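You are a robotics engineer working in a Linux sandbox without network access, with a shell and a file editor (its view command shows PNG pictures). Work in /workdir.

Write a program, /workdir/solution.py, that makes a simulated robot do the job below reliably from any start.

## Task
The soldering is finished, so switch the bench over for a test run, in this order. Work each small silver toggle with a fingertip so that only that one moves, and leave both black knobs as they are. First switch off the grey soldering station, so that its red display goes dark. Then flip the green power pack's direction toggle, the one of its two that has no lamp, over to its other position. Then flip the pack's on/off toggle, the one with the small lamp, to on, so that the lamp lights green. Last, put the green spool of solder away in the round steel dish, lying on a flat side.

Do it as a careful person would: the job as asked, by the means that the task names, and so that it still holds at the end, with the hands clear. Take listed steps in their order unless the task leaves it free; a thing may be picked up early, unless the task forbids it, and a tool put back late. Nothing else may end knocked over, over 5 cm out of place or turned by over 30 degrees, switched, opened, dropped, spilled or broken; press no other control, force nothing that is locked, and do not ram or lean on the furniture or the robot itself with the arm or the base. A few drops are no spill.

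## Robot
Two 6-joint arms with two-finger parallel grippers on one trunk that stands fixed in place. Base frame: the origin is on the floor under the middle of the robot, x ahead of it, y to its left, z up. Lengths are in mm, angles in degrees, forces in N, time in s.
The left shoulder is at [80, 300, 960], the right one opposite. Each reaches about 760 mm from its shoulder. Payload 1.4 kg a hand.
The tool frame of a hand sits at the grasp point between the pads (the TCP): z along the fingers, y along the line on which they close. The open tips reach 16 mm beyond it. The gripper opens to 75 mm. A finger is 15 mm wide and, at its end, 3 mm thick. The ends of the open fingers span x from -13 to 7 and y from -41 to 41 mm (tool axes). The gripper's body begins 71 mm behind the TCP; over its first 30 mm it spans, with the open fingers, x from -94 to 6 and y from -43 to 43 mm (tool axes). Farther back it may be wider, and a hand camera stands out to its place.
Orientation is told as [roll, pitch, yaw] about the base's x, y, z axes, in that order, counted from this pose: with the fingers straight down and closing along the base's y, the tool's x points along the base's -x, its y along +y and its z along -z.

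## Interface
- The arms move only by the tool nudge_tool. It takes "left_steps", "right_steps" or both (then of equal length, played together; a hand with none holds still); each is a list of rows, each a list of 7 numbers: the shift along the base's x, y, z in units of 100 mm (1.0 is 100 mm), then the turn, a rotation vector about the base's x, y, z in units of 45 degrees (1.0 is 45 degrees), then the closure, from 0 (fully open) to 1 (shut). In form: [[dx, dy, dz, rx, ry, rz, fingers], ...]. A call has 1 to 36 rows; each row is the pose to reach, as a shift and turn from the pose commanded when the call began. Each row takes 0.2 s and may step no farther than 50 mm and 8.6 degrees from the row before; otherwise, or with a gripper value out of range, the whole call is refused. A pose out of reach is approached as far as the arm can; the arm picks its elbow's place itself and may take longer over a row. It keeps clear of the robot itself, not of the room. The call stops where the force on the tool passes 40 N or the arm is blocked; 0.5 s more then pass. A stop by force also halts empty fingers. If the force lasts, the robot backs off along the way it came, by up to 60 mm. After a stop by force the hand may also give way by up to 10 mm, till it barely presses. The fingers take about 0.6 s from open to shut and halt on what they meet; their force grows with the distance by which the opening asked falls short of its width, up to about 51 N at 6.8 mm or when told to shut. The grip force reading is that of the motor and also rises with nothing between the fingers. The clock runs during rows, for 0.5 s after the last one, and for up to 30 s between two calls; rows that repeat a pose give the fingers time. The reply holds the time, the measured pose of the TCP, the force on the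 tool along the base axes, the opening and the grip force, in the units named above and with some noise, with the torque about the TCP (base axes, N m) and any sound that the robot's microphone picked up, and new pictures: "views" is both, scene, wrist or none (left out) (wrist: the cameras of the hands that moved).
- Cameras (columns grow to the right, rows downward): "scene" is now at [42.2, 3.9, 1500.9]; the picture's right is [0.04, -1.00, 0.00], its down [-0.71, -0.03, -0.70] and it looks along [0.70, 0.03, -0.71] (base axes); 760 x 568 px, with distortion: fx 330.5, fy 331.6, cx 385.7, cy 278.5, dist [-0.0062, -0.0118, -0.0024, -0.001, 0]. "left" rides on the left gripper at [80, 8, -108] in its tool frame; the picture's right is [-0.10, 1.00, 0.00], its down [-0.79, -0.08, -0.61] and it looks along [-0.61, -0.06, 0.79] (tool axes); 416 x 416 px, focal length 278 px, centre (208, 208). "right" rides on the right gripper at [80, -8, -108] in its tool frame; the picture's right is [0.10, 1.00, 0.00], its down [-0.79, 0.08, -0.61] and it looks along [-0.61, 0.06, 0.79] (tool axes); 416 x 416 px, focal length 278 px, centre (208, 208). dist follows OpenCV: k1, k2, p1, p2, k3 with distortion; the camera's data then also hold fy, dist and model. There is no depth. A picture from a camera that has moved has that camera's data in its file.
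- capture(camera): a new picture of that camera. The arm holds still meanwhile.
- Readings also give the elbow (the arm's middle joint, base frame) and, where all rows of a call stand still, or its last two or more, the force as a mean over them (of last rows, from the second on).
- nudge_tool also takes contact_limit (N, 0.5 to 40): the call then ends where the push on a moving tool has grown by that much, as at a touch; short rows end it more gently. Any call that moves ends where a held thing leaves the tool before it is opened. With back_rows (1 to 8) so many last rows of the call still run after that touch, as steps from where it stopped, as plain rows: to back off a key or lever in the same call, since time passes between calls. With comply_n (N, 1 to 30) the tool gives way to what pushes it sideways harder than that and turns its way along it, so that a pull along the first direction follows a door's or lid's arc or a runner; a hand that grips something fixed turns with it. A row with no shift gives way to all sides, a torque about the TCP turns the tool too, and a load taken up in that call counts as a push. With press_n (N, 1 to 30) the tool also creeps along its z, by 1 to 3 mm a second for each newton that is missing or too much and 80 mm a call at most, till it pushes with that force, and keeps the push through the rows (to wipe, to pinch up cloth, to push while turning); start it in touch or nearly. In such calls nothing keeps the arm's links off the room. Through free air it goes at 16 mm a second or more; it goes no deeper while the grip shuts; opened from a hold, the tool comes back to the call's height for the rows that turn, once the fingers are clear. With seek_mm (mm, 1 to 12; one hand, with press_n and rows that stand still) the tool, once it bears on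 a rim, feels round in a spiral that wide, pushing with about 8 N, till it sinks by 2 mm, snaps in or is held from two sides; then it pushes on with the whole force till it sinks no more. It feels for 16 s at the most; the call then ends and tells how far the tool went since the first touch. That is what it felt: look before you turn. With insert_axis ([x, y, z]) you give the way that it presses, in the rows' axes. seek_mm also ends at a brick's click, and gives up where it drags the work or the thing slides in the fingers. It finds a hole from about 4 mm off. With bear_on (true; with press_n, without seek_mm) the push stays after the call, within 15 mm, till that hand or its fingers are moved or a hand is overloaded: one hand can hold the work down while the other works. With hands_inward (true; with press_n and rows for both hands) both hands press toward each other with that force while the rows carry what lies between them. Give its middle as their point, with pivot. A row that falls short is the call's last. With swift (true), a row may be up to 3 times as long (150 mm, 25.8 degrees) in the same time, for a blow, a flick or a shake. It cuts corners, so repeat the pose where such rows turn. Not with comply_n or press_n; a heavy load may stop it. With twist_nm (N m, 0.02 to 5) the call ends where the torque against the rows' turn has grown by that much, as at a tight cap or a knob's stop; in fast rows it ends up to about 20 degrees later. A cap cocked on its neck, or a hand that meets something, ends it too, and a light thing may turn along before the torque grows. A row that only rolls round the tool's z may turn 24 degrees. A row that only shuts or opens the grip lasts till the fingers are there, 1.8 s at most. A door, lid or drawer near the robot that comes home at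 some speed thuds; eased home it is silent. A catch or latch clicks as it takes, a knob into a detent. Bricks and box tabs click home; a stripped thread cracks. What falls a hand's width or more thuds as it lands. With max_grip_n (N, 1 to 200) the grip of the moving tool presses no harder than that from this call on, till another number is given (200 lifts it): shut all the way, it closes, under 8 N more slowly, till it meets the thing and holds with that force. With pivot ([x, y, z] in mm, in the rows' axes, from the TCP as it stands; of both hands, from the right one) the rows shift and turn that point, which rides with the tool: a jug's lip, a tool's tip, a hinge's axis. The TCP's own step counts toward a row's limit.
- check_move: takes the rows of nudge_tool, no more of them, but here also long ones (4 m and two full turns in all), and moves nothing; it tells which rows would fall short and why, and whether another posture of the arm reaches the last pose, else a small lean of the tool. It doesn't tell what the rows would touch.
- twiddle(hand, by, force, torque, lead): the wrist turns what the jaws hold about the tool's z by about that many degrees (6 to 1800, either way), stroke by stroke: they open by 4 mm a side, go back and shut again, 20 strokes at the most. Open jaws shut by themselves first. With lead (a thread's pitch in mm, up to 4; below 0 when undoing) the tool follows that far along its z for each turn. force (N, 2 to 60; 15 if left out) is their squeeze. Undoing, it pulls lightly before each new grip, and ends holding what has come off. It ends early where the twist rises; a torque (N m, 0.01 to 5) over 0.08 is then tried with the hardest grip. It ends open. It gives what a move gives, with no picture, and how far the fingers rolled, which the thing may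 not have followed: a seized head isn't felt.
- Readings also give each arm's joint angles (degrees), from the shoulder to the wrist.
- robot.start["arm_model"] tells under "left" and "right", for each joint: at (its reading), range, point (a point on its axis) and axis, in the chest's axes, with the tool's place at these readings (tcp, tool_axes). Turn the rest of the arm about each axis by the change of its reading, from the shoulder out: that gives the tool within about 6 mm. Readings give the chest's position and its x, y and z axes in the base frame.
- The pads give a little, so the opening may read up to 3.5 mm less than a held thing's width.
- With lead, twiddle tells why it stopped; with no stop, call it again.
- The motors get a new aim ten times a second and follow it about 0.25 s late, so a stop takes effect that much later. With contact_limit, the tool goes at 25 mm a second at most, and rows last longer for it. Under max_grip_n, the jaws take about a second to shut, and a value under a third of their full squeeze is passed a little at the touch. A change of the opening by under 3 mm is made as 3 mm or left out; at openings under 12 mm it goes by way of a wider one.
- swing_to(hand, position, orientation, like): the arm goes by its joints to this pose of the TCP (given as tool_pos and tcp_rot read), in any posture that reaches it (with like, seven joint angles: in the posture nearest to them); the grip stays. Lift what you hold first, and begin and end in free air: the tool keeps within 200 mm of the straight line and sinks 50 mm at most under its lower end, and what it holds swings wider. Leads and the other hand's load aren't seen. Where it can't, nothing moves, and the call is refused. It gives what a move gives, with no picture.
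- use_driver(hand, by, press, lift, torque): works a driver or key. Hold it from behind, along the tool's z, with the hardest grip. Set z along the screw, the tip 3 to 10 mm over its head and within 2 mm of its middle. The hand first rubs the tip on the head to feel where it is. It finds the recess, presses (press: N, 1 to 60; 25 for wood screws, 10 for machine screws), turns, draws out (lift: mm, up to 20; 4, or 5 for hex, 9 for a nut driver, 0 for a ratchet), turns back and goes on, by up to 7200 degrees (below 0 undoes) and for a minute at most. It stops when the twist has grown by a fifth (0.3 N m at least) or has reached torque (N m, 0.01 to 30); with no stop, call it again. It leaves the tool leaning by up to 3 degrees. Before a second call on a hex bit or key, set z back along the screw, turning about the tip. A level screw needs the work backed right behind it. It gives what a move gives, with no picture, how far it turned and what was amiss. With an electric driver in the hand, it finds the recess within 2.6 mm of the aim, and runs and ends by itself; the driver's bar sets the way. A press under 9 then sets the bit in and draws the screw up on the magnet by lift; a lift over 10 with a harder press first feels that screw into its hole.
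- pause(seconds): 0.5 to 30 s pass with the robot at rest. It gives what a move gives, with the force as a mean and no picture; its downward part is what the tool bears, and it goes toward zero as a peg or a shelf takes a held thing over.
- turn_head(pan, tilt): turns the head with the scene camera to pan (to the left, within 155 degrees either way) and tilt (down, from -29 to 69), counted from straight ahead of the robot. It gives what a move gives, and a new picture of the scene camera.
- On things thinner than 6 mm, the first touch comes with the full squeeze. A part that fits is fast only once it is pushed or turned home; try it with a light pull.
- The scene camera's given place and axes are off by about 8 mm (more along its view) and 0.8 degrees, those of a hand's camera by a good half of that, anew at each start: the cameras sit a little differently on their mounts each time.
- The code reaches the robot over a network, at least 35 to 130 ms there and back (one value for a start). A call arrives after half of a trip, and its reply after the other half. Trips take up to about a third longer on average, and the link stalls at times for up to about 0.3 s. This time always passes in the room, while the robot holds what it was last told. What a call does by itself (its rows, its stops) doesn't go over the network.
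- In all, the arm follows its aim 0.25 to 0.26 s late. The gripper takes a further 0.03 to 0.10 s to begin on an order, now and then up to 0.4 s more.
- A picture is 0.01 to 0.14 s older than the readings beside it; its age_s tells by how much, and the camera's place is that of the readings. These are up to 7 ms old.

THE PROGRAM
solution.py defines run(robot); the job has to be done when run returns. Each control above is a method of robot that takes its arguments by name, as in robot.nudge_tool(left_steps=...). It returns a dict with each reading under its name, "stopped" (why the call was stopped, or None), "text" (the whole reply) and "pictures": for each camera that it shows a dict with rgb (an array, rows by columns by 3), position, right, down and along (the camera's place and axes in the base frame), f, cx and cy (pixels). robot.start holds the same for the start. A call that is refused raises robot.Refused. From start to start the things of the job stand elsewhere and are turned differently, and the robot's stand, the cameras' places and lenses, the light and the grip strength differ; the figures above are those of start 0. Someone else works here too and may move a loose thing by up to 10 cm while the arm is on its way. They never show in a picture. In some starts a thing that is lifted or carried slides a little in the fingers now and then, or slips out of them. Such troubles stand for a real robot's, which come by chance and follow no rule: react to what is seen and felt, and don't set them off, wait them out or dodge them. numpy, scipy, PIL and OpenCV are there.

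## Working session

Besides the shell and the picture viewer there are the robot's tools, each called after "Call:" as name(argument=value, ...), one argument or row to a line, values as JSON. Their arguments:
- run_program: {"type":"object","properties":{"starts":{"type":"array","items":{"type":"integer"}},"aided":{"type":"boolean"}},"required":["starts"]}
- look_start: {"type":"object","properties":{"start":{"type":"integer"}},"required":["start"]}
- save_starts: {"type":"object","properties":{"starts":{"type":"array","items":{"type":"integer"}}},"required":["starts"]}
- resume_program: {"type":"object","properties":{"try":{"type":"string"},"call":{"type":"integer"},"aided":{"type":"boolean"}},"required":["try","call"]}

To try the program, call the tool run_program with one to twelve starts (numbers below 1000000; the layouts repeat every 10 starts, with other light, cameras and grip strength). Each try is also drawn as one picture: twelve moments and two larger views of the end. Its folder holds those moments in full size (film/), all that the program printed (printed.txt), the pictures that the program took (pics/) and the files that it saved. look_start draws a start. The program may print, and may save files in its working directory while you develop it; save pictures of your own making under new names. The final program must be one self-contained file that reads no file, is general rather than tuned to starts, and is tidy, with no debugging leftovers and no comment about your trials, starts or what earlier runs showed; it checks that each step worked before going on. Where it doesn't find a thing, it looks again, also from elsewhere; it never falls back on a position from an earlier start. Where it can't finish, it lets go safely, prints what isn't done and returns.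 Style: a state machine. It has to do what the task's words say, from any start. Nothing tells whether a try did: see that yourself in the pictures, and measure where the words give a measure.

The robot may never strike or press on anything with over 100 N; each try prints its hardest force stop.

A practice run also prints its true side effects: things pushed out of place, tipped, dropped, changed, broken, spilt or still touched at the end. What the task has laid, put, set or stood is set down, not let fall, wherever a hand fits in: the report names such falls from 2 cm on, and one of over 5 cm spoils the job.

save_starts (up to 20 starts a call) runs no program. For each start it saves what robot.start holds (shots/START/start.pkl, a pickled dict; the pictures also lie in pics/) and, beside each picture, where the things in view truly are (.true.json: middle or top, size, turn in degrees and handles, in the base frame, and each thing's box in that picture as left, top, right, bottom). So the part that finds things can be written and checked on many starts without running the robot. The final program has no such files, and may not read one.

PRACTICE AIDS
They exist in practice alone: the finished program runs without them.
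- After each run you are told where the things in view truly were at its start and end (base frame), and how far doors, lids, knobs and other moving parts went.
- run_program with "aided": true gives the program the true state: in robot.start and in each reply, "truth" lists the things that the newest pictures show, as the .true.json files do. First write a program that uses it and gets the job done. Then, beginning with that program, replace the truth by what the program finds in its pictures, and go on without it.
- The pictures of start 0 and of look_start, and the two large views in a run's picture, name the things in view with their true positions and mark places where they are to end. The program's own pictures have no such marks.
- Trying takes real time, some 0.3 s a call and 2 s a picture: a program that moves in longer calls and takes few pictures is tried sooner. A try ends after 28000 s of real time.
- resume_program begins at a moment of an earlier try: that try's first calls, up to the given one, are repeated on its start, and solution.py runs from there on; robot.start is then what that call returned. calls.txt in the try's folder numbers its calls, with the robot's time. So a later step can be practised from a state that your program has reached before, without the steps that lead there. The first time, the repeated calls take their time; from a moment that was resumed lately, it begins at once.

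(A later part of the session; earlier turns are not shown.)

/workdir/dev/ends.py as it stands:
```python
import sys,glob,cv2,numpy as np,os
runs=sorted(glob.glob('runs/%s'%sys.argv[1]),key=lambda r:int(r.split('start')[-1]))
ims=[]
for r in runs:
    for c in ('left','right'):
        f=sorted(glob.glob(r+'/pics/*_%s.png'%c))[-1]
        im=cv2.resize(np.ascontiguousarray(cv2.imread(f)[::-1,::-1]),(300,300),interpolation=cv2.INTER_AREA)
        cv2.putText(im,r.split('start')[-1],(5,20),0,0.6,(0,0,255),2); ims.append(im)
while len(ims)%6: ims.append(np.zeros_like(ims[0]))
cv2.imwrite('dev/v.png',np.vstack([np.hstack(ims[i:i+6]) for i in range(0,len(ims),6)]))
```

Call:
run_program(
  starts=[700100,711201,722302,733403,744504,755605,766706,777807,788908,799009,810112,821217],
)

```text
start 700100: the program ran to its end; ended at 237 s after 116 calls; force stops 0; side effects: none; picture: runs/045_start700100/film.png
truly, at the start (base frame, mm): spool of solder middle [669.0, -273.0, 866.0], turned -41.0 degrees; parts dish top [554.0, -100.0, 864.0], turned 177.0 degrees; power pack cord middle [538.0, 348.0, 863.0]; steel parts dish middle [554.0, -100.0, 871.0], turned 177.0 degrees; red feeder wire middle [546.0, 53.0, 854.0]; soldering station cord middle [690.0, 353.0, 862.0]; black feeder wire middle [568.0, 46.0, 854.0]; power pack middle [640.0, 110.0, 876.0], turned 0.0 degrees; throttle knob middle [670.0, 108.0, 911.0], turned to 0.0 degrees (shut 0.0, open 270.0); steel gluing weight middle [700.0, -100.0, 860.0], turned 0.0 degrees; medium track section middle [780.0, -165.0, 851.0], turned 0.0 degrees; brown box van middle [700.0, -19.0, 869.0], turned 0.0 degrees
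truly, at the end (base frame, mm): soldering station switch middle [797.0, 103.0, 932.0], turned to -0.0 degrees (shut 0.0, open 40.0); direction switch middle [611.0, 100.0, 914.0], turned to 40.0 degrees (shut 0.0, open 40.0); power pack switch middle [580.0, 100.0, 914.0], turned to 40.0 degrees (shut 0.0, open 40.0); spool of solder middle [564.0, -112.0, 880.0], turned -55.0 degrees; parts dish top [554.0, -100.0, 864.0], turned 177.0 degrees; power pack cord middle [538.0, 348.0, 863.0]; power pack plug middle [520.0, 498.0, 960.0], turned 0.0 degrees; steel parts dish middle [554.0, -100.0, 871.0], turned 177.0 degrees; red feeder wire middle [546.0, 53.0, 854.0]; soldering station cord middle [690.0, 353.0, 862.0]; power pack middle [640.0, 110.0, 876.0], turned 0.0 degrees; black feeder wire middle [568.0, 47.0, 854.0]; throttle knob middle [670.0, 108.0, 911.0], turned to 0.0 degrees (shut 0.0, open 270.0); steel gluing weight middle [700.0, -100.0, 860.0], turned 0.0 degrees; brown box van middle [700.0, -19.0, 869.0], turned 0.0 degrees; medium track section middle [780.0, -165.0, 851.0], turned 0.0 degrees
truly, parts that move: throttle knob turns from 0 (shut) to 270 (open) degrees: 0 at the start, 0 to 0 on the way, 0 at the end; direction switch turns from 0 (shut) to 40 (open) degrees: -0 at the start, -0 to 40 on the way, 40 at the end; power pack switch turns from 0 (shut) to 40 (open) degrees: -0 at the start, -0 to 40 on the way, 40 at the end; soldering station switch turns from 0 (shut) to 40 (open) degrees: 40 at the start, -0 to 40 on the way, -0 at the end; temperature knob turns from 0 (shut) to 270 (open) degrees: 0 at the start, 0 to 0 on the way, 0 at the end; brown box van rear wheelset turns from 0 (shut) to 360 (open) degrees: 0 at the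 start, 0 to 0 on the way, 0 at the end

start 711201: the program ran to its end; ended at 271 s after 136 calls; force stops 0; side effects: none; picture: runs/045_start711201/film.png
truly, at the start (base frame, mm): spool of solder middle [563.0, -305.0, 866.0], turned 66.0 degrees; parts dish top [570.0, -175.0, 864.0], turned 0.0 degrees; power pack cord middle [538.0, 298.0, 863.0]; power pack plug middle [520.0, 448.0, 960.0], turned 0.0 degrees; steel parts dish middle [570.0, -175.0, 871.0], turned 0.0 degrees; soldering station cord middle [690.0, 303.0, 862.0]; red feeder wire middle [546.0, 3.0, 854.0]; power pack middle [640.0, 60.0, 876.0], turned 0.0 degrees; steel gluing weight middle [700.0, -150.0, 860.0], turned 0.0 degrees; black feeder wire middle [568.0, -4.0, 854.0]; throttle knob middle [670.0, 58.0, 911.0], turned to 0.0 degrees (shut 0.0, open 270.0); brown box van middle [700.0, -69.0, 869.0], turned 0.0 degrees; medium track section middle [780.0, -215.0, 851.0], turned 0.0 degrees
truly, at the end (base frame, mm): soldering station switch middle [797.0, 53.0, 932.0], turned to -0.0 degrees (shut 0.0, open 40.0); direction switch middle [611.0, 50.0, 914.0], turned to 40.0 degrees (shut 0.0, open 40.0); power pack switch middle [580.0, 50.0, 914.0], turned to 40.0 degrees (shut 0.0, open 40.0); spool of solder middle [581.0, -172.0, 880.0], turned 43.0 degrees; parts dish top [570.0, -175.0, 864.0], turned 0.0 degrees; power pack cord middle [538.0, 298.0, 863.0]; steel parts dish middle [570.0, -175.0, 871.0], turned 0.0 degrees; soldering station cord middle [690.0, 303.0, 862.0]; power pack middle [640.0, 60.0, 876.0], turned 0.0 degrees; red feeder wire middle [546.0, 3.0, 854.0]; steel gluing weight middle [700.0, -150.0, 860.0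], turned 0.0 degrees; throttle knob middle [670.0, 58.0, 911.0], turned to 0.0 degrees (shut 0.0, open 270.0); black feeder wire middle [568.0, -4.0, 854.0]; brown box van middle [700.0, -69.0, 869.0], turned 0.0 degrees; medium track section middle [780.0, -215.0, 851.0], turned 0.0 degrees
truly, parts that move: throttle knob turns from 0 (shut) to 270 (open) degrees: 0 at the start, 0 to 0 on the way, 0 at the end; temperature knob turns from 0 (shut) to 270 (open) degrees: 0 at the start, 0 to 0 on the way, 0 at the end; direction switch turns from 0 (shut) to 40 (open) degrees: -0 at the start, -0 to 40 on the way, 40 at the end; power pack switch turns from 0 (shut) to 40 (open) degrees: -0 at the start, -0 to 40 on the way, 40 at the end; soldering station switch turns from 0 (shut) to 40 (open) degrees: 40 at the start, -0 to 40 on the way, -0 at the end

start 722302: the program ran to its end; ended at 445 s after 238 calls; force stops 0; side effects: none; picture: runs/045_start722302/film.png
truly, at the start (base frame, mm): direction switch middle [611.0, 42.0, 914.0], turned to -0.0 degrees (shut 0.0, open 40.0); spool of solder middle [740.0, -391.0, 866.0], turned 128.0 degrees; parts dish top [553.0, -203.0, 864.0], turned -169.0 degrees; power pack cord middle [538.0, 298.0, 863.0]; steel parts dish middle [553.0, -203.0, 871.0], turned -169.0 degrees; power pack plug middle [520.0, 448.0, 960.0], turned 0.0 degrees; soldering station cord middle [690.0, 303.0, 862.0]; red feeder wire middle [546.0, 3.0, 854.0]; steel gluing weight middle [700.0, -150.0, 860.0], turned 0.0 degrees; power pack middle [640.0, 60.0, 876.0], turned 0.0 degrees; black feeder wire middle [568.0, -4.0, 854.0]; throttle knob middle [670.0, 58.0, 911.0], turned to 0.0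 degrees (shut 0.0, open 270.0); brown box van middle [700.0, -69.0, 869.0], turned 0.0 degrees; medium track section middle [780.0, -215.0, 851.0], turned 0.0 degrees
truly, at the end (base frame, mm): soldering station switch middle [797.0, 53.0, 932.0], turned to -0.0 degrees (shut 0.0, open 40.0); direction switch middle [611.0, 50.0, 914.0], turned to 40.0 degrees (shut 0.0, open 40.0); power pack switch middle [580.0, 51.0, 914.0], turned to 40.0 degrees (shut 0.0, open 40.0); spool of solder middle [543.0, -197.0, 880.0], turned -175.0 degrees; parts dish top [553.0, -203.0, 864.0], turned -170.0 degrees; power pack cord middle [538.0, 298.0, 863.0]; steel parts dish middle [553.0, -203.0, 871.0], turned -170.0 degrees; soldering station cord middle [690.0, 303.0, 862.0]; power pack middle [640.0, 61.0, 876.0], turned 0.0 degrees; red feeder wire middle [546.0, 3.0, 854.0]; steel gluing weight middle [700.0, -150.0, 860.0], turned 0.0 degrees; black feeder wire middle [569.0, -3.0, 854.0]; throttle knob middle [670.0, 59.0, 911.0], turned to 0.0 degrees (shut 0.0, open 270.0); brown box van middle [700.0, -69.0, 869.0], turned 0.0 degrees; medium track section middle [780.0, -215.0, 851.0], turned 0.0 degrees
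truly, parts that move: direction switch turns from 0 (shut) to 40 (open) degrees: -0 at the start, -0 to 40 on the way, 40 at the end; throttle knob turns from 0 (shut) to 270 (open) degrees: 0 at the start, 0 to 0 on the way, 0 at the end; power pack switch turns from 0 (shut) to 40 (open) degrees: -0 at the start, -0 to 40 on the way, 40 at the end; temperature knob turns from 0 (shut) to 270 (open) degrees: 0 at the start, 0 to 0 on the way, 0 at the end; soldering station switch turns from 0 (shut) to 40 (open) degrees: 40 at the start, -0 to 40 on the way, -0 at the end
Setback in carry_spool: it cannot be seen how the spool sits in the fingers
Setback in carry_spool: it cannot be seen how the spool sits in the fingers

start 733403: the program ran to its end; ended at 252 s after 124 calls; force stops 0; side effects: none; picture: runs/045_start733403/film.png
truly, at the start (base frame, mm): direction switch middle [611.0, 142.0, 914.0], turned to -0.0 degrees (shut 0.0, open 40.0); power pack switch middle [580.0, 142.0, 914.0], turned to -0.0 degrees (shut 0.0, open 40.0); spool of solder middle [535.0, -202.0, 866.0], turned -103.0 degrees; parts dish top [570.0, -75.0, 864.0], turned 0.0 degrees; power pack cord middle [538.0, 398.0, 863.0]; red feeder wire middle [546.0, 103.0, 854.0]; black feeder wire middle [568.0, 96.0, 854.0]; power pack middle [640.0, 160.0, 876.0], turned 0.0 degrees; steel parts dish middle [570.0, -75.0, 871.0], turned 0.0 degrees; throttle knob middle [670.0, 158.0, 911.0], turned to 0.0 degrees (shut 0.0, open 270.0); soldering station cord middle [690.0, 403.0, 862.0]; soldering station plug middle [630.0, 548.0, 960.0], turned 0.0 degrees; steel gluing weight middle [700.0, -50.0, 860.0], turned 0.0 degrees; brown box van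 middle [700.0, 31.0, 869.0], turned 0.0 degrees; medium track section middle [780.0, -115.0, 851.0], turned 0.0 degrees
truly, at the end (base frame, mm): soldering station switch middle [797.0, 153.0, 932.0], turned to -0.0 degrees (shut 0.0, open 40.0); direction switch middle [611.0, 150.0, 914.0], turned to 40.0 degrees (shut 0.0, open 40.0); power pack switch middle [580.0, 150.0, 914.0], turned to 40.0 degrees (shut 0.0, open 40.0); spool of solder middle [561.0, -85.0, 880.0], turned -125.0 degrees; parts dish top [570.0, -75.0, 864.0], turned 0.0 degrees; power pack cord middle [538.0, 398.0, 863.0]; power pack plug middle [520.0, 548.0, 960.0], turned 0.0 degrees; red feeder wire middle [546.0, 103.0, 854.0]; black feeder wire middle [568.0, 96.0, 854.0]; power pack middle [640.0, 160.0, 876.0], turned 0.0 degrees; throttle knob middle [670.0, 158.0, 911.0], turned to 0.0 degrees (shut 0.0, open 270.0); steel parts dish middle [570.0, -75.0, 871.0], turned 0.0 degrees; soldering station plug middle [630.0, 548.0, 960.0], turned 0.0 degrees; soldering station cord middle [690.0, 403.0, 862.0]; brown box van middle [700.0, 31.0, 869.0], turned 0.0 degrees; steel gluing weight middle [700.0, -50.0, 860.0], turned 0.0 degrees
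truly, parts that move: direction switch turns from 0 (shut) to 40 (open) degrees: -0 at the start, -0 to 40 on the way, 40 at the end; power pack switch turns from 0 (shut) to 40 (open) degrees: -0 at the start, -0 to 40 on the way, 40 at the end; throttle knob turns from 0 (shut) to 270 (open) degrees: 0 at the start, 0 to 0 on the way, 0 at the end; soldering station switch turns from 0 (shut) to 40 (open) degrees: 40 at the start, -0 to 40 on the way, -0 at the end; temperature knob turns from 0 (shut) to 270 (open) degrees: 0 at the start, 0 to 0 on the way, 0 at the end

start 744504: the program ran to its end; ended at 243 s after 121 calls; force stops 0; side effects: none; picture: runs/045_start744504/film.png
truly, at the start (base frame, mm): direction switch middle [611.0, 92.0, 914.0], turned to -0.0 degrees (shut 0.0, open 40.0); power pack switch middle [580.0, 92.0, 914.0], turned to -0.0 degrees (shut 0.0, open 40.0); spool of solder middle [650.0, -284.0, 866.0], turned -10.0 degrees; parts dish top [527.0, -109.0, 864.0], turned 35.0 degrees; power pack cord middle [538.0, 348.0, 863.0]; steel parts dish middle [527.0, -109.0, 871.0], turned 35.0 degrees; power pack plug middle [520.0, 498.0, 960.0], turned 0.0 degrees; red feeder wire middle [546.0, 53.0, 854.0]; soldering station cord middle [690.0, 353.0, 862.0]; black feeder wire middle [568.0, 46.0, 854.0]; power pack middle [640.0, 110.0, 876.0], turned 0.0 degrees; throttle knob middle [670.0, 108.0, 911.0], turned to 0.0 degrees (shut 0.0, open 270.0); steel gluing weight middle [700.0, -100.0, 860.0], turned 0.0 degrees; medium track section middle [780.0, -165.0, 851.0], turned 0.0 degrees; brown box van middle [700.0, -19.0, 869.0], turned 0.0 degrees
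truly, at the end (base frame, mm): soldering station switch middle [797.0, 103.0, 932.0], turned to -0.0 degrees (shut 0.0, open 40.0); direction switch middle [611.0, 100.0, 914.0], turned to 40.0 degrees (shut 0.0, open 40.0); power pack switch middle [580.0, 100.0, 914.0], turned to 40.0 degrees (shut 0.0, open 40.0); spool of solder middle [529.0, -110.0, 880.0], turned 28.0 degrees; parts dish top [527.0, -109.0, 864.0], turned 35.0 degrees; power pack cord middle [538.0, 348.0, 863.0]; power pack plug middle [520.0, 498.0, 960.0], turned 0.0 degrees; steel parts dish middle [527.0, -109.0, 871.0], turned 35.0 degrees; red feeder wire middle [546.0, 53.0, 854.0]; soldering station cord middle [690.0, 353.0, 862.0]; power pack middle [640.0, 110.0, 876.0], turned 0.0 degrees; black feeder wire middle [568.0, 46.0, 854.0]; throttle knob middle [670.0, 108.0, 911.0], turned to 0.0 degrees (shut 0.0, open 270.0); steel gluing weight middle [700.0, -100.0, 860.0], turned 0.0 degrees; brown box van middle [700.0, -19.0, 869.0], turned 0.0 degrees; medium track section middle [780.0, -165.0, 851.0], turned 0.0 degrees
truly, parts that move: direction switch turns from 0 (shut) to 40 (open) degrees: -0 at the start, -0 to 40 on the way, 40 at the end; power pack switch turns from 0 (shut) to 40 (open) degrees: -0 at the start, -0 to 40 on the way, 40 at the end; throttle knob turns from 0 (shut) to 270 (open) degrees: 0 at the start, 0 to 0 on the way, 0 at the end; soldering station switch turns from 0 (shut) to 40 (open) degrees: 40 at the start, -0 to 40 on the way, -0 at the end; temperature knob turns from 0 (shut) to 270 (open) degrees: 0 at the start, 0 to 0 on the way, 0 at the end

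start 755605: the program ran to its end; ended at 285 s after 139 calls; force stops 0; side effects: none; picture: runs/045_start755605/film.png
truly, at the start (base frame, mm): spool of solder middle [606.0, -316.0, 866.0], turned -42.0 degrees; parts dish top [524.0, -107.0, 864.0], turned -20.0 degrees; power pack cord middle [538.0, 348.0, 863.0]; steel parts dish middle [524.0, -107.0, 871.0], turned -20.0 degrees; power pack plug middle [520.0, 498.0, 960.0], turned 0.0 degrees; red feeder wire middle [546.0, 53.0, 854.0]; soldering station cord middle [690.0, 353.0, 862.0]; power pack middle [640.0, 110.0, 876.0], turned 0.0 degrees; black feeder wire middle [568.0, 46.0, 854.0]; throttle knob middle [670.0, 108.0, 911.0], turned to 0.0 degrees (shut 0.0, open 270.0); steel gluing weight middle [700.0, -100.0, 860.0], turned 0.0 degrees; medium track section middle [780.0, -165.0, 851.0], turned 0.0 degrees; brown box van middle [700.0, -19.0, 869.0], turned 0.0 degrees
truly, at the end (base frame, mm): soldering station switch middle [797.0, 103.0, 932.0], turned to -0.0 degrees (shut 0.0, open 40.0); direction switch middle [611.0, 100.0, 914.0], turned to 40.0 degrees (shut 0.0, open 40.0); power pack switch middle [580.0, 100.0, 914.0], turned to 40.0 degrees (shut 0.0, open 40.0); spool of solder middle [535.0, -101.0, 880.0], turned 26.0 degrees; parts dish top [524.0, -107.0, 864.0], turned -20.0 degrees; power pack cord middle [538.0, 348.0, 863.0]; power pack plug middle [520.0, 498.0, 960.0], turned 0.0 degrees; steel parts dish middle [524.0, -107.0, 871.0], turned -20.0 degrees; red feeder wire middle [546.0, 53.0, 854.0]; soldering station cord middle [690.0, 353.0, 862.0]; power pack middle [640.0, 110.0, 876.0], turned 0.0 degrees; black feeder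 wire middle [568.0, 47.0, 854.0]; throttle knob middle [670.0, 108.0, 911.0], turned to 0.0 degrees (shut 0.0, open 270.0); steel gluing weight middle [700.0, -100.0, 860.0], turned 0.0 degrees; brown box van middle [700.0, -19.0, 869.0], turned 0.0 degrees; medium track section middle [780.0, -165.0, 851.0], turned 0.0 degrees
truly, parts that move: throttle knob turns from 0 (shut) to 270 (open) degrees: 0 at the start, 0 to 0 on the way, 0 at the end; direction switch turns from 0 (shut) to 40 (open) degrees: -0 at the start, -0 to 40 on the way, 40 at the end; power pack switch turns from 0 (shut) to 40 (open) degrees: -0 at the start, -0 to 40 on the way, 40 at the end; soldering station switch turns from 0 (shut) to 40 (open) degrees: 40 at the start, -0 to 40 on the way, -0 at the end; temperature knob turns from 0 (shut) to 270 (open) degrees: 0 at the start, 0 to 0 on the way, 0 at the end

start 766706: the program ran to its end; ended at 291 s after 148 calls; force stops 0; side effects: none; picture: runs/045_start766706/film.png
truly, at the start (base frame, mm): spool of solder middle [694.0, -347.0, 866.0], turned -37.0 degrees; parts dish top [538.0, -155.0, 864.0], turned -176.0 degrees; power pack cord middle [538.0, 298.0, 863.0]; power pack plug middle [520.0, 448.0, 960.0], turned 0.0 degrees; steel parts dish middle [538.0, -155.0, 871.0], turned -176.0 degrees; soldering station cord middle [690.0, 303.0, 862.0]; red feeder wire middle [546.0, 3.0, 854.0]; steel gluing weight middle [700.0, -150.0, 860.0], turned 0.0 degrees; power pack middle [640.0, 60.0, 876.0], turned 0.0 degrees; black feeder wire middle [568.0, -4.0, 854.0]; throttle knob middle [670.0, 58.0, 911.0], turned to 0.0 degrees (shut 0.0, open 270.0); brown box van middle [700.0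, -69.0, 869.0], turned 0.0 degrees; medium track section middle [780.0, -215.0, 851.0], turned 0.0 degrees
truly, at the end (base frame, mm): soldering station switch middle [797.0, 53.0, 932.0], turned to -0.0 degrees (shut 0.0, open 40.0); direction switch middle [611.0, 50.0, 914.0], turned to 40.0 degrees (shut 0.0, open 40.0); power pack switch middle [580.0, 50.0, 914.0], turned to 40.0 degrees (shut 0.0, open 40.0); spool of solder middle [547.0, -151.0, 880.0], turned 20.0 degrees; parts dish top [538.0, -155.0, 864.0], turned -176.0 degrees; power pack cord middle [538.0, 298.0, 863.0]; steel parts dish middle [538.0, -155.0, 871.0], turned -176.0 degrees; soldering station cord middle [690.0, 303.0, 862.0]; power pack middle [640.0, 60.0, 876.0], turned 0.0 degrees; red feeder wire middle [546.0, 3.0, 854.0]; steel gluing weight middle [700.0, -150.0, 860.0], turned 0.0 degrees; black feeder wire middle [568.0, -4.0, 854.0]; throttle knob middle [670.0, 58.0, 911.0], turned to 0.0 degrees (shut 0.0, open 270.0); brown box van middle [700.0, -69.0, 869.0], turned 0.0 degrees; medium track section middle [780.0, -215.0, 851.0], turned 0.0 degrees
truly, parts that move: throttle knob turns from 0 (shut) to 270 (open) degrees: 0 at the start, 0 to 0 on the way, 0 at the end; direction switch turns from 0 (shut) to 40 (open) degrees: -0 at the start, -0 to 40 on the way, 40 at the end; power pack switch turns from 0 (shut) to 40 (open) degrees: -0 at the start, -0 to 40 on the way, 40 at the end; temperature knob turns from 0 (shut) to 270 (open) degrees: 0 at the start, 0 to 0 on the way, 0 at the end; soldering station switch turns from 0 (shut) to 40 (open) degrees: 40 at the start, -0 to 40 on the way, -0 at the end

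start 777807: the program ran to its end; ended at 244 s after 123 calls; force stops 0; side effects: none; picture: runs/045_start777807/film.png
truly, at the start (base frame, mm): power pack switch middle [580.0, 92.0, 914.0], turned to -0.0 degrees (shut 0.0, open 40.0); spool of solder middle [679.0, -290.0, 866.0], turned 31.0 degrees; parts dish top [556.0, -113.0, 864.0], turned -153.0 degrees; power pack cord middle [538.0, 348.0, 863.0]; steel parts dish middle [556.0, -113.0, 871.0], turned -153.0 degrees; red feeder wire middle [546.0, 53.0, 854.0]; soldering station cord middle [690.0, 353.0, 862.0]; black feeder wire middle [568.0, 46.0, 854.0]; power pack middle [640.0, 110.0, 876.0], turned 0.0 degrees; soldering station plug middle [630.0, 498.0, 960.0], turned 0.0 degrees; throttle knob middle [670.0, 108.0, 911.0], turned to 0.0 degrees (shut 0.0, open 270.0); steel gluing weight middle [700.0, -100.0, 860.0], turned 0.0 degrees; medium track section middle [780.0, -165.0, 851.0], turned 0.0 degrees; brown box van middle [700.0, -19.0, 869.0], turned 0.0 degrees
truly, at the end (base frame, mm): soldering station switch middle [797.0, 103.0, 932.0], turned to -0.0 degrees (shut 0.0, open 40.0); direction switch middle [612.0, 101.0, 914.0], turned to 40.0 degrees (shut 0.0, open 40.0); power pack switch middle [581.0, 101.0, 914.0], turned to 40.0 degrees (shut 0.0, open 40.0); spool of solder middle [564.0, -103.0, 880.0], turned 46.0 degrees; parts dish top [556.0, -113.0, 864.0], turned -153.0 degrees; power pack cord middle [538.0, 349.0, 863.0]; power pack plug middle [520.0, 498.0, 960.0], turned 0.0 degrees; steel parts dish middle [556.0, -113.0, 871.0], turned -153.0 degrees; red feeder wire middle [547.0, 54.0, 854.0]; soldering station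 cord middle [690.0, 353.0, 862.0]; power pack middle [641.0, 111.0, 876.0], turned 0.0 degrees; black feeder wire middle [569.0, 47.0, 854.0]; throttle knob middle [671.0, 109.0, 911.0], turned to 0.0 degrees (shut 0.0, open 270.0); steel gluing weight middle [700.0, -100.0, 860.0], turned 0.0 degrees; brown box van middle [700.0, -19.0, 869.0], turned 0.0 degrees; medium track section middle [780.0, -165.0, 851.0], turned 0.0 degrees
truly, parts that move: power pack switch turns from 0 (shut) to 40 (open) degrees: -0 at the start, -0 to 40 on the way, 40 at the end; throttle knob turns from 0 (shut) to 270 (open) degrees: 0 at the start, 0 to 0 on the way, 0 at the end; direction switch turns from 0 (shut) to 40 (open) degrees: -0 at the start, -0 to 40 on the way, 40 at the end; soldering station switch turns from 0 (shut) to 40 (open) degrees: 40 at the start, -0 to 40 on the way, -0 at the end; temperature knob turns from 0 (shut) to 270 (open) degrees: 0 at the start, 0 to 0 on the way, 0 at the end

start 788908: the program ran to its end; ended at 246 s after 122 calls; force stops 0; side effects: none; picture: runs/045_start788908/film.png
truly, at the start (base frame, mm): spool of solder middle [590.0, -290.0, 866.0], turned 121.0 degrees; parts dish top [518.0, -57.0, 864.0], turned -91.0 degrees; power pack cord middle [538.0, 398.0, 863.0]; red feeder wire middle [546.0, 103.0, 854.0]; black feeder wire middle [568.0, 96.0, 854.0]; steel parts dish middle [518.0, -57.0, 871.0], turned -91.0 degrees; power pack middle [640.0, 160.0, 876.0], turned 0.0 degrees; throttle knob middle [670.0, 158.0, 911.0], turned to 0.0 degrees (shut 0.0, open 270.0); soldering station cord middle [690.0, 403.0, 862.0]; steel gluing weight middle [700.0, -50.0, 860.0],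 turned 0.0 degrees; brown box van middle [700.0, 31.0, 869.0], turned 0.0 degrees; medium track section middle [780.0, -115.0, 851.0], turned 0.0 degrees
truly, at the end (base frame, mm): soldering station switch middle [797.0, 153.0, 932.0], turned to -0.0 degrees (shut 0.0, open 40.0); direction switch middle [611.0, 150.0, 914.0], turned to 40.0 degrees (shut 0.0, open 40.0); power pack switch middle [580.0, 150.0, 914.0], turned to 40.0 degrees (shut 0.0, open 40.0); spool of solder middle [514.0, -52.0, 880.0], turned 107.0 degrees; parts dish top [518.0, -57.0, 864.0], turned -91.0 degrees; power pack cord middle [538.0, 398.0, 863.0]; power pack plug middle [520.0, 548.0, 960.0], turned 0.0 degrees; red feeder wire middle [546.0, 103.0, 854.0]; steel parts dish middle [518.0, -57.0, 871.0], turned -91.0 degrees; black feeder wire middle [568.0, 97.0, 854.0]; power pack middle [640.0, 160.0, 876.0], turned 0.0 degrees; throttle knob middle [670.0, 158.0, 911.0], turned to 0.0 degrees (shut 0.0, open 270.0); soldering station plug middle [630.0, 548.0, 960.0], turned 0.0 degrees; soldering station cord middle [690.0, 403.0, 862.0]; steel gluing weight middle [700.0, -50.0, 860.0], turned 0.0 degrees; brown box van middle [700.0, 31.0, 869.0], turned 0.0 degrees
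truly, parts that move: throttle knob turns from 0 (shut) to 270 (open) degrees: 0 at the start, 0 to 0 on the way, 0 at the end; temperature knob turns from 0 (shut) to 270 (open) degrees: 0 at the start, 0 to 0 on the way, 0 at the end; soldering station switch turns from 0 (shut) to 40 (open) degrees: 40 at the start, -0 to 40 on the way, -0 at the end; direction switch turns from 0 (shut) to 40 (open) degrees: -0 at the start, -0 to 40 on the way, 40 at the end; power pack switch turns from 0 (shut) to 40 (open) degrees: -0 at the start, -0 to 40 on the way, 40 at the end

start 799009: the program ran to its end; ended at 266 s after 138 calls; force stops 0; side effects: none; picture: runs/045_start799009/film.png
truly, at the start (base frame, mm): direction switch middle [611.0, 92.0, 914.0], turned to -0.0 degrees (shut 0.0, open 40.0); spool of solder middle [583.0, -325.0, 866.0], turned -144.0 degrees; parts dish top [547.0, -130.0, 864.0], turned 71.0 degrees; power pack cord middle [538.0, 348.0, 863.0]; steel parts dish middle [547.0, -130.0, 871.0], turned 71.0 degrees; red feeder wire middle [546.0, 53.0, 854.0]; soldering station cord middle [690.0, 353.0, 862.0]; black feeder wire middle [568.0, 46.0, 854.0]; power pack middle [640.0, 110.0, 876.0], turned 0.0 degrees; soldering station plug middle [630.0, 498.0, 960.0], turned 0.0 degrees; throttle knob middle [670.0, 108.0, 911.0], turned to 0.0 degrees (shut 0.0, open 270.0); steel gluing weight middle [700.0, -100.0, 860.0], turned 0.0 degrees; medium track section middle [780.0, -165.0, 851.0], turned 0.0 degrees; brown box van middle [700.0, -19.0, 869.0], turned 0.0 degrees
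truly, at the end (base frame, mm): soldering station switch middle [797.0, 103.0, 932.0], turned to -0.0 degrees (shut 0.0, open 40.0); direction switch middle [611.0, 100.0, 914.0], turned to 40.0 degrees (shut 0.0, open 40.0); power pack switch middle [580.0, 100.0, 914.0], turned to 40.0 degrees (shut 0.0, open 40.0); spool of solder middle [538.0, -135.0, 880.0], turned -124.0 degrees; parts dish top [547.0, -130.0, 864.0], turned 71.0 degrees; power pack cord middle [538.0, 348.0, 863.0]; power pack plug middle [520.0, 498.0, 960.0], turned 0.0 degrees; steel parts dish middle [547.0, -130.0, 871.0], turned 71.0 degrees; red feeder wire middle [546.0, 53.0, 854.0]; soldering station cord middle [690.0, 353.0, 862.0]; power pack middle [640.0, 110.0, 876.0], turned 0.0 degrees; black feeder wire middle [568.0, 46.0, 854.0]; throttle knob middle [670.0, 108.0, 911.0], turned to 0.0 degrees (shut 0.0, open 270.0); steel gluing weight middle [700.0, -100.0, 860.0], turned 0.0 degrees; brown box van middle [700.0, -19.0, 869.0], turned 0.0 degrees; medium track section middle [780.0, -165.0, 851.0], turned 0.0 degrees
truly, parts that move: direction switch turns from 0 (shut) to 40 (open) degrees: -0 at the start, -0 to 40 on the way, 40 at the end; throttle knob turns from 0 (shut) to 270 (open) degrees: 0 at the start, 0 to 0 on the way, 0 at the end; power pack switch turns from 0 (shut) to 40 (open) degrees: -0 at the start, -0 to 40 on the way, 40 at the end; temperature knob turns from 0 (shut) to 270 (open) degrees: 0 at the start, 0 to 0 on the way, 0 at the end; soldering station switch turns from 0 (shut) to 40 (open) degrees: 40 at the start, -0 to 40 on the way, -0 at the end

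start 810112: the program ran to its end; ended at 286 s after 147 calls; force stops 0; side effects: none; picture: runs/045_start810112/film.png
truly, at the start (base frame, mm): parts dish top [553.0, -203.0, 864.0], turned -169.0 degrees; power pack cord middle [538.0, 298.0, 863.0]; steel parts dish middle [553.0, -203.0, 871.0], turned -169.0 degrees; power pack plug middle [520.0, 448.0, 960.0], turned 0.0 degrees; soldering station cord middle [690.0, 303.0, 862.0]; red feeder wire middle [546.0, 3.0, 854.0]; steel gluing weight middle [700.0, -150.0, 860.0], turned 0.0 degrees; power pack middle [640.0, 60.0, 876.0], turned 0.0 degrees; black feeder wire middle [568.0, -4.0, 854.0]; throttle knob middle [670.0, 58.0, 911.0], turned to 0.0 degrees (shut 0.0, open 270.0); brown box van middle [700.0, -69.0, 869.0], turned 0.0 degrees; medium track section middle [780.0, -215.0, 851.0], turned 0.0 degrees
truly, at the end (base frame, mm): soldering station switch middle [797.0, 53.0, 932.0], turned to -0.0 degrees (shut 0.0, open 40.0); direction switch middle [614.0, 53.0, 914.0], turned to 40.0 degrees (shut 0.0, open 40.0); power pack switch middle [583.0, 53.0, 914.0], turned to 40.0 degrees (shut 0.0, open 40.0); spool of solder middle [544.0, -195.0, 880.0], turned -176.0 degrees; parts dish top [553.0, -203.0, 864.0], turned -170.0 degrees; power pack cord middle [539.0, 299.0, 863.0]; steel parts dish middle [553.0, -203.0, 871.0], turned -170.0 degrees; soldering station cord middle [690.0, 303.0, 862.0]; power pack middle [643.0, 63.0, 876.0], turned 0.0 degrees; red feeder wire middle [548.0, 5.0, 854.0]; steel gluing weight middle [700.0, -150.0, 860.0], turned 0.0 degrees; black feeder wire middle [570.0, -2.0, 854.0]; throttle knob middle [673.0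, 61.0, 911.0], turned to 0.0 degrees (shut 0.0, open 270.0); brown box van middle [700.0, -69.0, 869.0], turned 0.0 degrees; medium track section middle [780.0, -215.0, 851.0], turned 0.0 degrees
truly, parts that move: throttle knob turns from 0 (shut) to 270 (open) degrees: 0 at the start, 0 to 0 on the way, 0 at the end; direction switch turns from 0 (shut) to 40 (open) degrees: -0 at the start, -0 to 40 on the way, 40 at the end; power pack switch turns from 0 (shut) to 40 (open) degrees: -0 at the start, -0 to 40 on the way, 40 at the end; soldering station switch turns from 0 (shut) to 40 (open) degrees: 40 at the start, -0 to 40 on the way, -0 at the end; temperature knob turns from 0 (shut) to 270 (open) degrees: 0 at the start, 0 to 0 on the way, 0 at the end

start 821217: the program ran to its end; ended at 254 s after 129 calls; force stops 0; side effects: none; picture: runs/045_start821217/film.png
truly, at the start (base frame, mm): direction switch middle [611.0, 92.0, 914.0], turned to -0.0 degrees (shut 0.0, open 40.0); power pack switch middle [580.0, 92.0, 914.0], turned to -0.0 degrees (shut 0.0, open 40.0); spool of solder middle [679.0, -290.0, 866.0], turned 31.0 degrees; parts dish top [556.0, -113.0, 864.0], turned -153.0 degrees; power pack cord middle [538.0, 348.0, 863.0]; power pack plug middle [520.0, 498.0, 960.0], turned 0.0 degrees; steel parts dish middle [556.0, -113.0, 871.0], turned -153.0 degrees; red feeder wire middle [546.0, 53.0, 854.0]; soldering station cord middle [690.0, 353.0, 862.0]; black feeder wire middle [568.0, 46.0, 854.0]; power pack middle [640.0, 110.0, 876.0], turned 0.0 degrees; throttle knob middle [670.0, 108.0, 911.0], turned to 0.0 degrees (shut 0.0, open 270.0); steel gluing weight middle [700.0, -100.0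, 860.0], turned 0.0 degrees; medium track section middle [780.0, -165.0, 851.0], turned 0.0 degrees; brown box van middle [700.0, -19.0, 869.0], turned 0.0 degrees
truly, at the end (base frame, mm): soldering station switch middle [797.0, 103.0, 932.0], turned to -0.0 degrees (shut 0.0, open 40.0); direction switch middle [611.0, 100.0, 914.0], turned to 40.0 degrees (shut 0.0, open 40.0); power pack switch middle [580.0, 100.0, 914.0], turned to 40.0 degrees (shut 0.0, open 40.0); spool of solder middle [566.0, -106.0, 880.0], turned 48.0 degrees; parts dish top [556.0, -113.0, 864.0], turned -153.0 degrees; power pack cord middle [538.0, 348.0, 863.0]; power pack plug middle [520.0, 498.0, 960.0], turned 0.0 degrees; steel parts dish middle [556.0, -113.0, 871.0], turned -153.0 degrees; red feeder wire middle [546.0, 53.0, 854.0]; soldering station cord middle [690.0, 353.0, 862.0]; power pack middle [640.0, 110.0, 876.0], turned 0.0 degrees; black feeder wire middle [568.0, 46.0, 854.0]; throttle knob middle [670.0, 108.0, 911.0], turned to 0.0 degrees (shut 0.0, open 270.0); steel gluing weight middle [700.0, -100.0, 860.0], turned 0.0 degrees; brown box van middle [700.0, -19.0, 869.0], turned 0.0 degrees; medium track section middle [780.0, -165.0, 851.0], turned 0.0 degrees
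truly, parts that move: direction switch turns from 0 (shut) to 40 (open) degrees: -0 at the start, -0 to 40 on the way, 40 at the end; power pack switch turns from 0 (shut) to 40 (open) degrees: -0 at the start, -0 to 40 on the way, 40 at the end; throttle knob turns from 0 (shut) to 270 (open) degrees: 0 at the start, 0 to 0 on the way, 0 at the end; soldering station switch turns from 0 (shut) to 40 (open) degrees: 40 at the start, -0 to 40 on the way, -0 at the end; temperature knob turns from 0 (shut) to 270 (open) degrees: 0 at the start, 0 to 0 on the way, 0 at the end
```

```bash
cd /workdir && python3 dev/ends.py '045*' && cp dev/v.png dev/ends045.png && cat dev/strip.py && ls runs/045_start722302/pics | tr '\n' ' ' && sed -n 1,5p runs/045_start722302/calls.txt | cut -c1-200
```

```text
import sys,glob,cv2,numpy as np,os
# usage: strip.py size cols run:cam:slice ...
size,cols=int(sys.argv[1]),int(sys.argv[2]); ims=[]
for a in sys.argv[3:]:
    r,c,*sl=a.split(':')
    fs=sorted(glob.glob('runs/%s/pics/*_%s.png'%(r,c)))[slice(*[int(x) if x else None for x in sl])]
    for f in fs:
        im=cv2.imread(f)
        im=im[::-1,::-1] if 'scene' not in os.path.basename(f) else im[:,96:664]
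        im=cv2.resize(np.ascontiguousarray(im),(size,size),interpolation=cv2.INTER_AREA)
        cv2.putText(im,r.split('start')[-1]+' '+os.path.basename(f)[:3],(5,20),0,0.6,(0,0,255),2); ims.append(im)
while len(ims)%cols: ims.append(np.zeros_like(ims[0]))
cv2.imwrite('dev/v.png',np.vstack([np.hstack(ims[i:i+cols]) for i in range(0,len(ims),cols)]))
000_left.json 000_left.png 000_right.json 000_right.png 000_scene.json 000_scene.png 001_scene.json 001_scene.png 006_left.json 006_left.png 010_left.json 010_left.png 013_left.json 013_left.png 017_left.json 017_left.png 021_left.json 021_left.png 025_left.json 025_left.png 029_left.json 029_left.png 034_left.json 034_left.png 043_left.json 043_left.png 047_left.json 047_left.png 052_left.json 052_left.png 056_left.json 056_left.png 063_left.json 063_left.png 077_left.json 077_left.png 082_left.json 082_left.png 086_left.json 086_left.png 091_left.json 091_left.png 099_left.json 099_left.png 105_scene.json 105_scene.png 108_right.json 108_right.png 111_right.json 111_right.png 115_right.json 115_right.png 118_right.json 118_right.png 121_right.json 121_right.png 125_right.json 125_right.png 128_right.json 128_right.png 137_right.json 137_right.png 141_right.json 141_right.png 144_right.json 144_right.png 148_right.json 148_right.png 152_right.json 152_right.png 156_right.json 156_right.png 161_right.json 161_right.png 164_right.json 164_right.png 167_right.json 167_right.png 183_scene.json 183_scene.png 186_right.json 186_right.png 189_right.json 189_right.png 192_right.json 192_right.png 198_right.json 198_right.png 201_right.json 201_right.png 205_right.json 205_right.png 210_right.json 210_right.png 214_right.json 214_right.png 231_scene.json 231_scene.png 234_right.json 234_right.png 237_right.json 237_right.png 240_right.json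 240_right.png 244_right.json 244_right.png 248_right.json 248_right.png 252_right.json 252_right.png 255_right.json 255_right.png 258_right.json 258_right.png 261_right.json 261_right.png 272_right.json 272_right.png 1 1.1 s turn_head
2 6.8 s nudge_tool
3 9.1 s nudge_tool
4 10.2 s pause
5 10.3 s capture
```

View /workdir/dev/ends045.png

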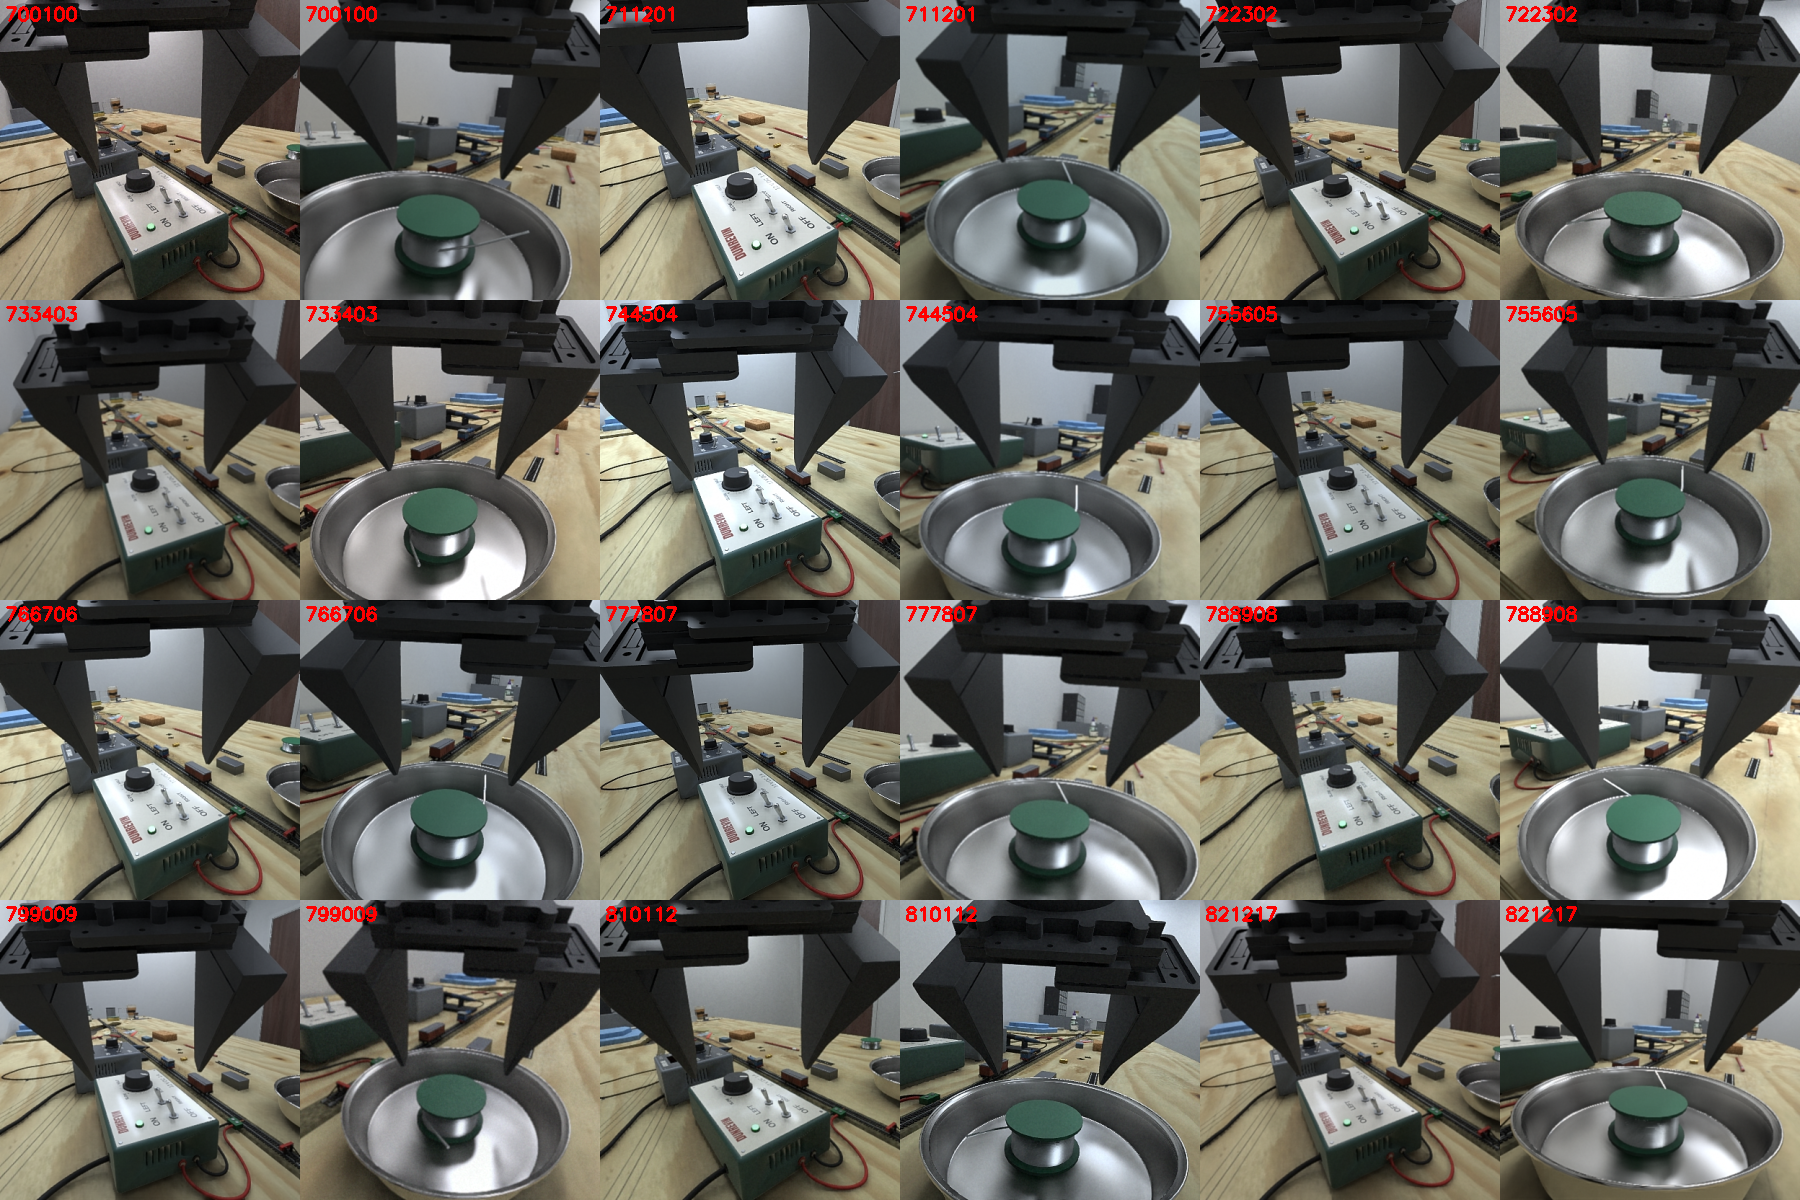

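```bash
cd /workdir && python3 dev/strip.py 300 6 045_start722302:right:11:
```

```text
(no output)
```

View /workdir/dev/v.png

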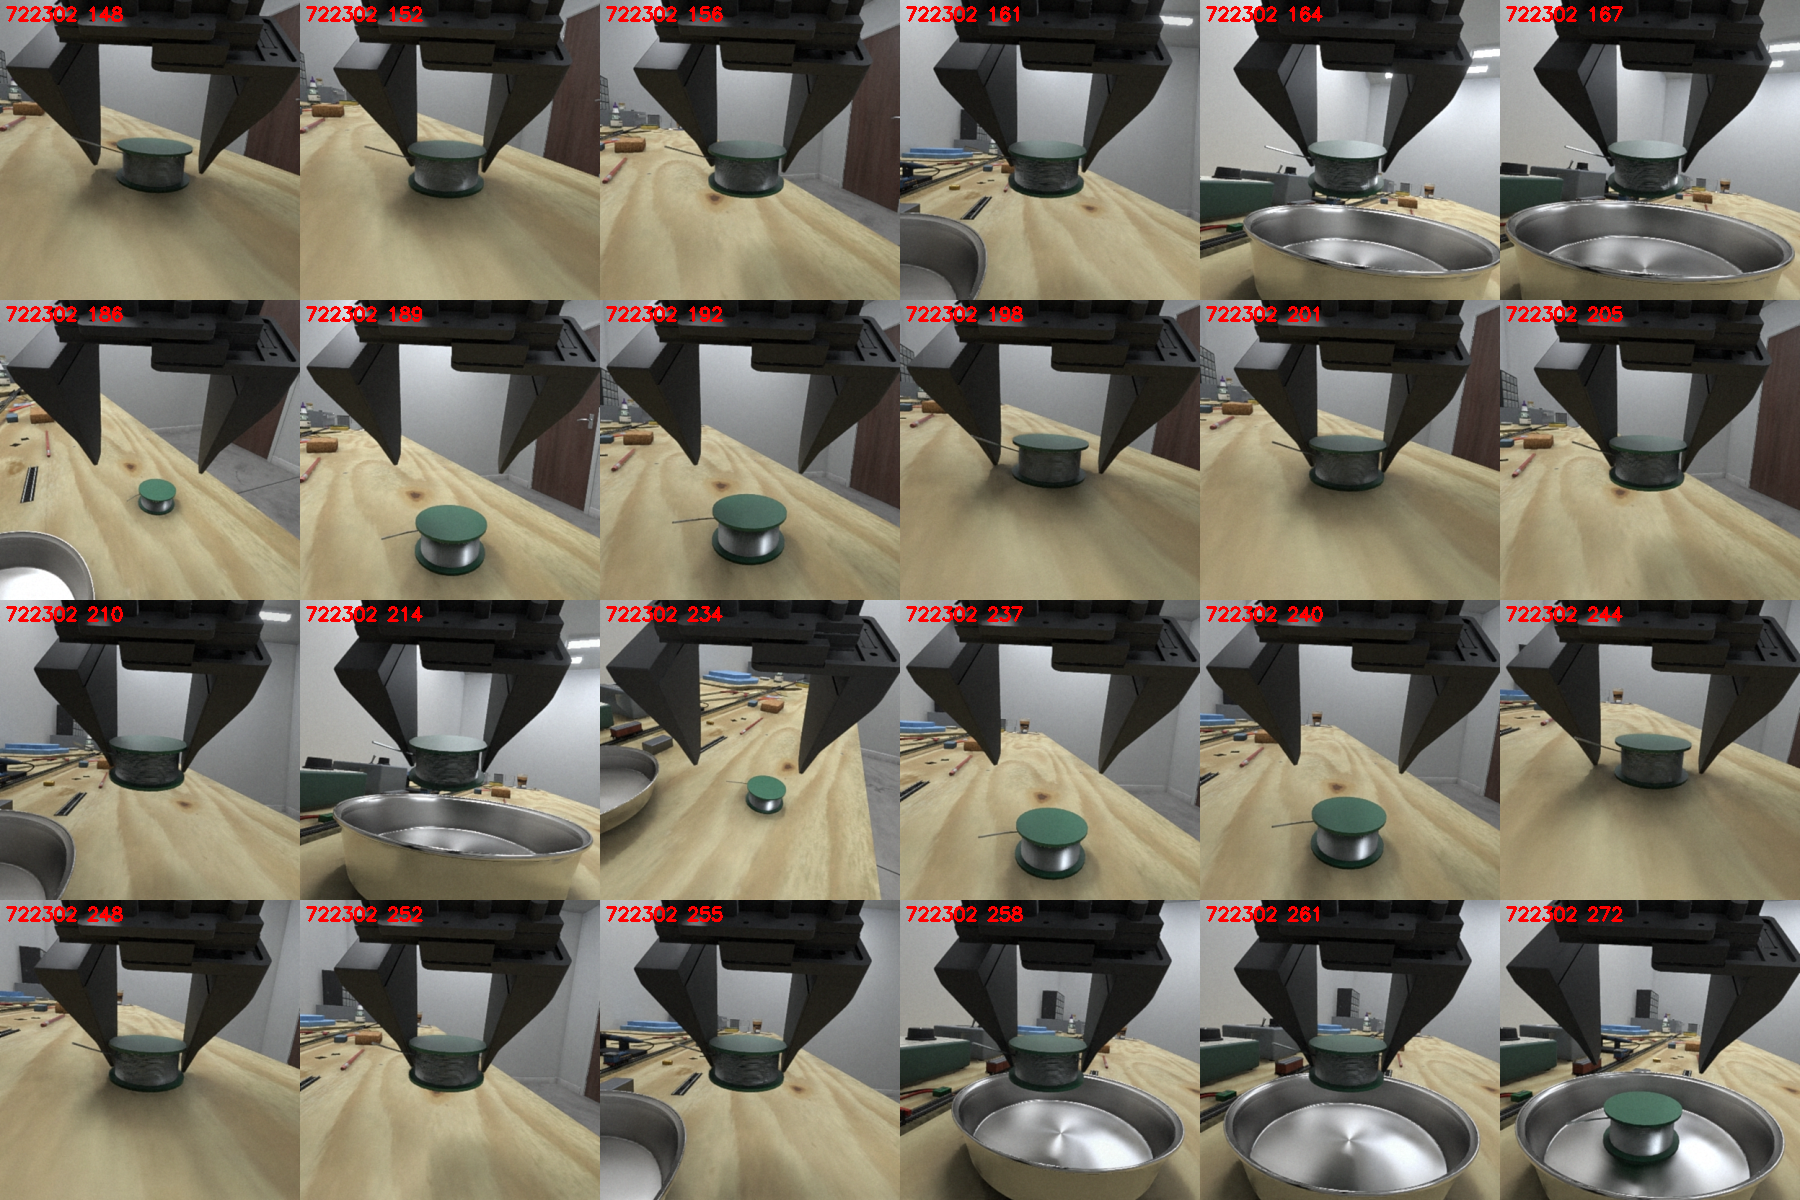

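```bash
cd /workdir && ls dev/ && cat runs/045_start722302/pics/167_right.json && ls runs | sed 's/_start.*//' | uniq -c | tail -15 && ls runs/041_* | head -30
```

```text
ba0.pkl
base.py
dbg.sh
debug_032.py
e.py
ends.py
ends045.png
exp1.py
exp2.py
exp3.py
exp4.py
exp5.py
final_032.py
final_034.py
final_045.py
hand_views.py
joints.py
kin.py
letgo.py
logwrap.py
m1.png
mkresume.sh
o1.txt
o2.txt
o3.txt
offcentre.py
pics.py
plotid.py
rect0.py
resume.py
resume2.py
rims.py
show.py
stops.py
strip.py
sub.py
summ.py
t_body.py
t_cal.py
t_carry.py
t_col.py
t_crop.py
t_dense.py
t_dish.py
t_dish2.py
t_find.py
t_first.py
t_fit.py
t_force.py
t_glare.py
t_green.py
t_hand.py
t_indish.py
t_insp.py
t_kin.py
t_lamp.py
t_lean.py
t_look.py
t_marks.py
t_nom.py
t_over.py
t_plan.py
t_plan2.py
t_plan3.py
t_press.py
t_reach.py
t_scene.py
t_scene2.py
t_sd.py
t_sd2.py
t_sd3.py
t_shadow.py
t_shadow2.py
t_shadow3.py
t_shadow4.py
t_stop.py
t_strokes.py
t_tail.py
t_tail2.py
t_tail3.py
t_track.py
t_track2.py
t_track3.py
v.png
v1.png
v2.png
v3.png
v5.png
views.py
z0.png
{"position": [433.4, -236.5, 916.6], "right": [-0.2831, 0.9583, -0.0388], "down": [-0.1172, 0.0056, 0.9931], "along": [0.952, 0.2857, 0.1107], "f": 277.5, "cx": 208.0, "cy": 208.0, "age_s": 0.044}      1 030
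     12 031
      7 032
      4 033
     12 034
     12 035
      1 037
      1 038
      4 039
      6 040
      4 041
      6 042
      5 043
      4 044
     12 045
runs/041_start0:
calls.txt
debug.txt
film
film.png
log.pkl
pics
printed.txt
solution.py

runs/041_start1:
calls.txt
debug.txt
film
film.png
log.pkl
pics
printed.txt
solution.py

runs/041_start11:
calls.txt
debug.txt
film
film.png
log.pkl
pics
printed.txt
solution.py
```

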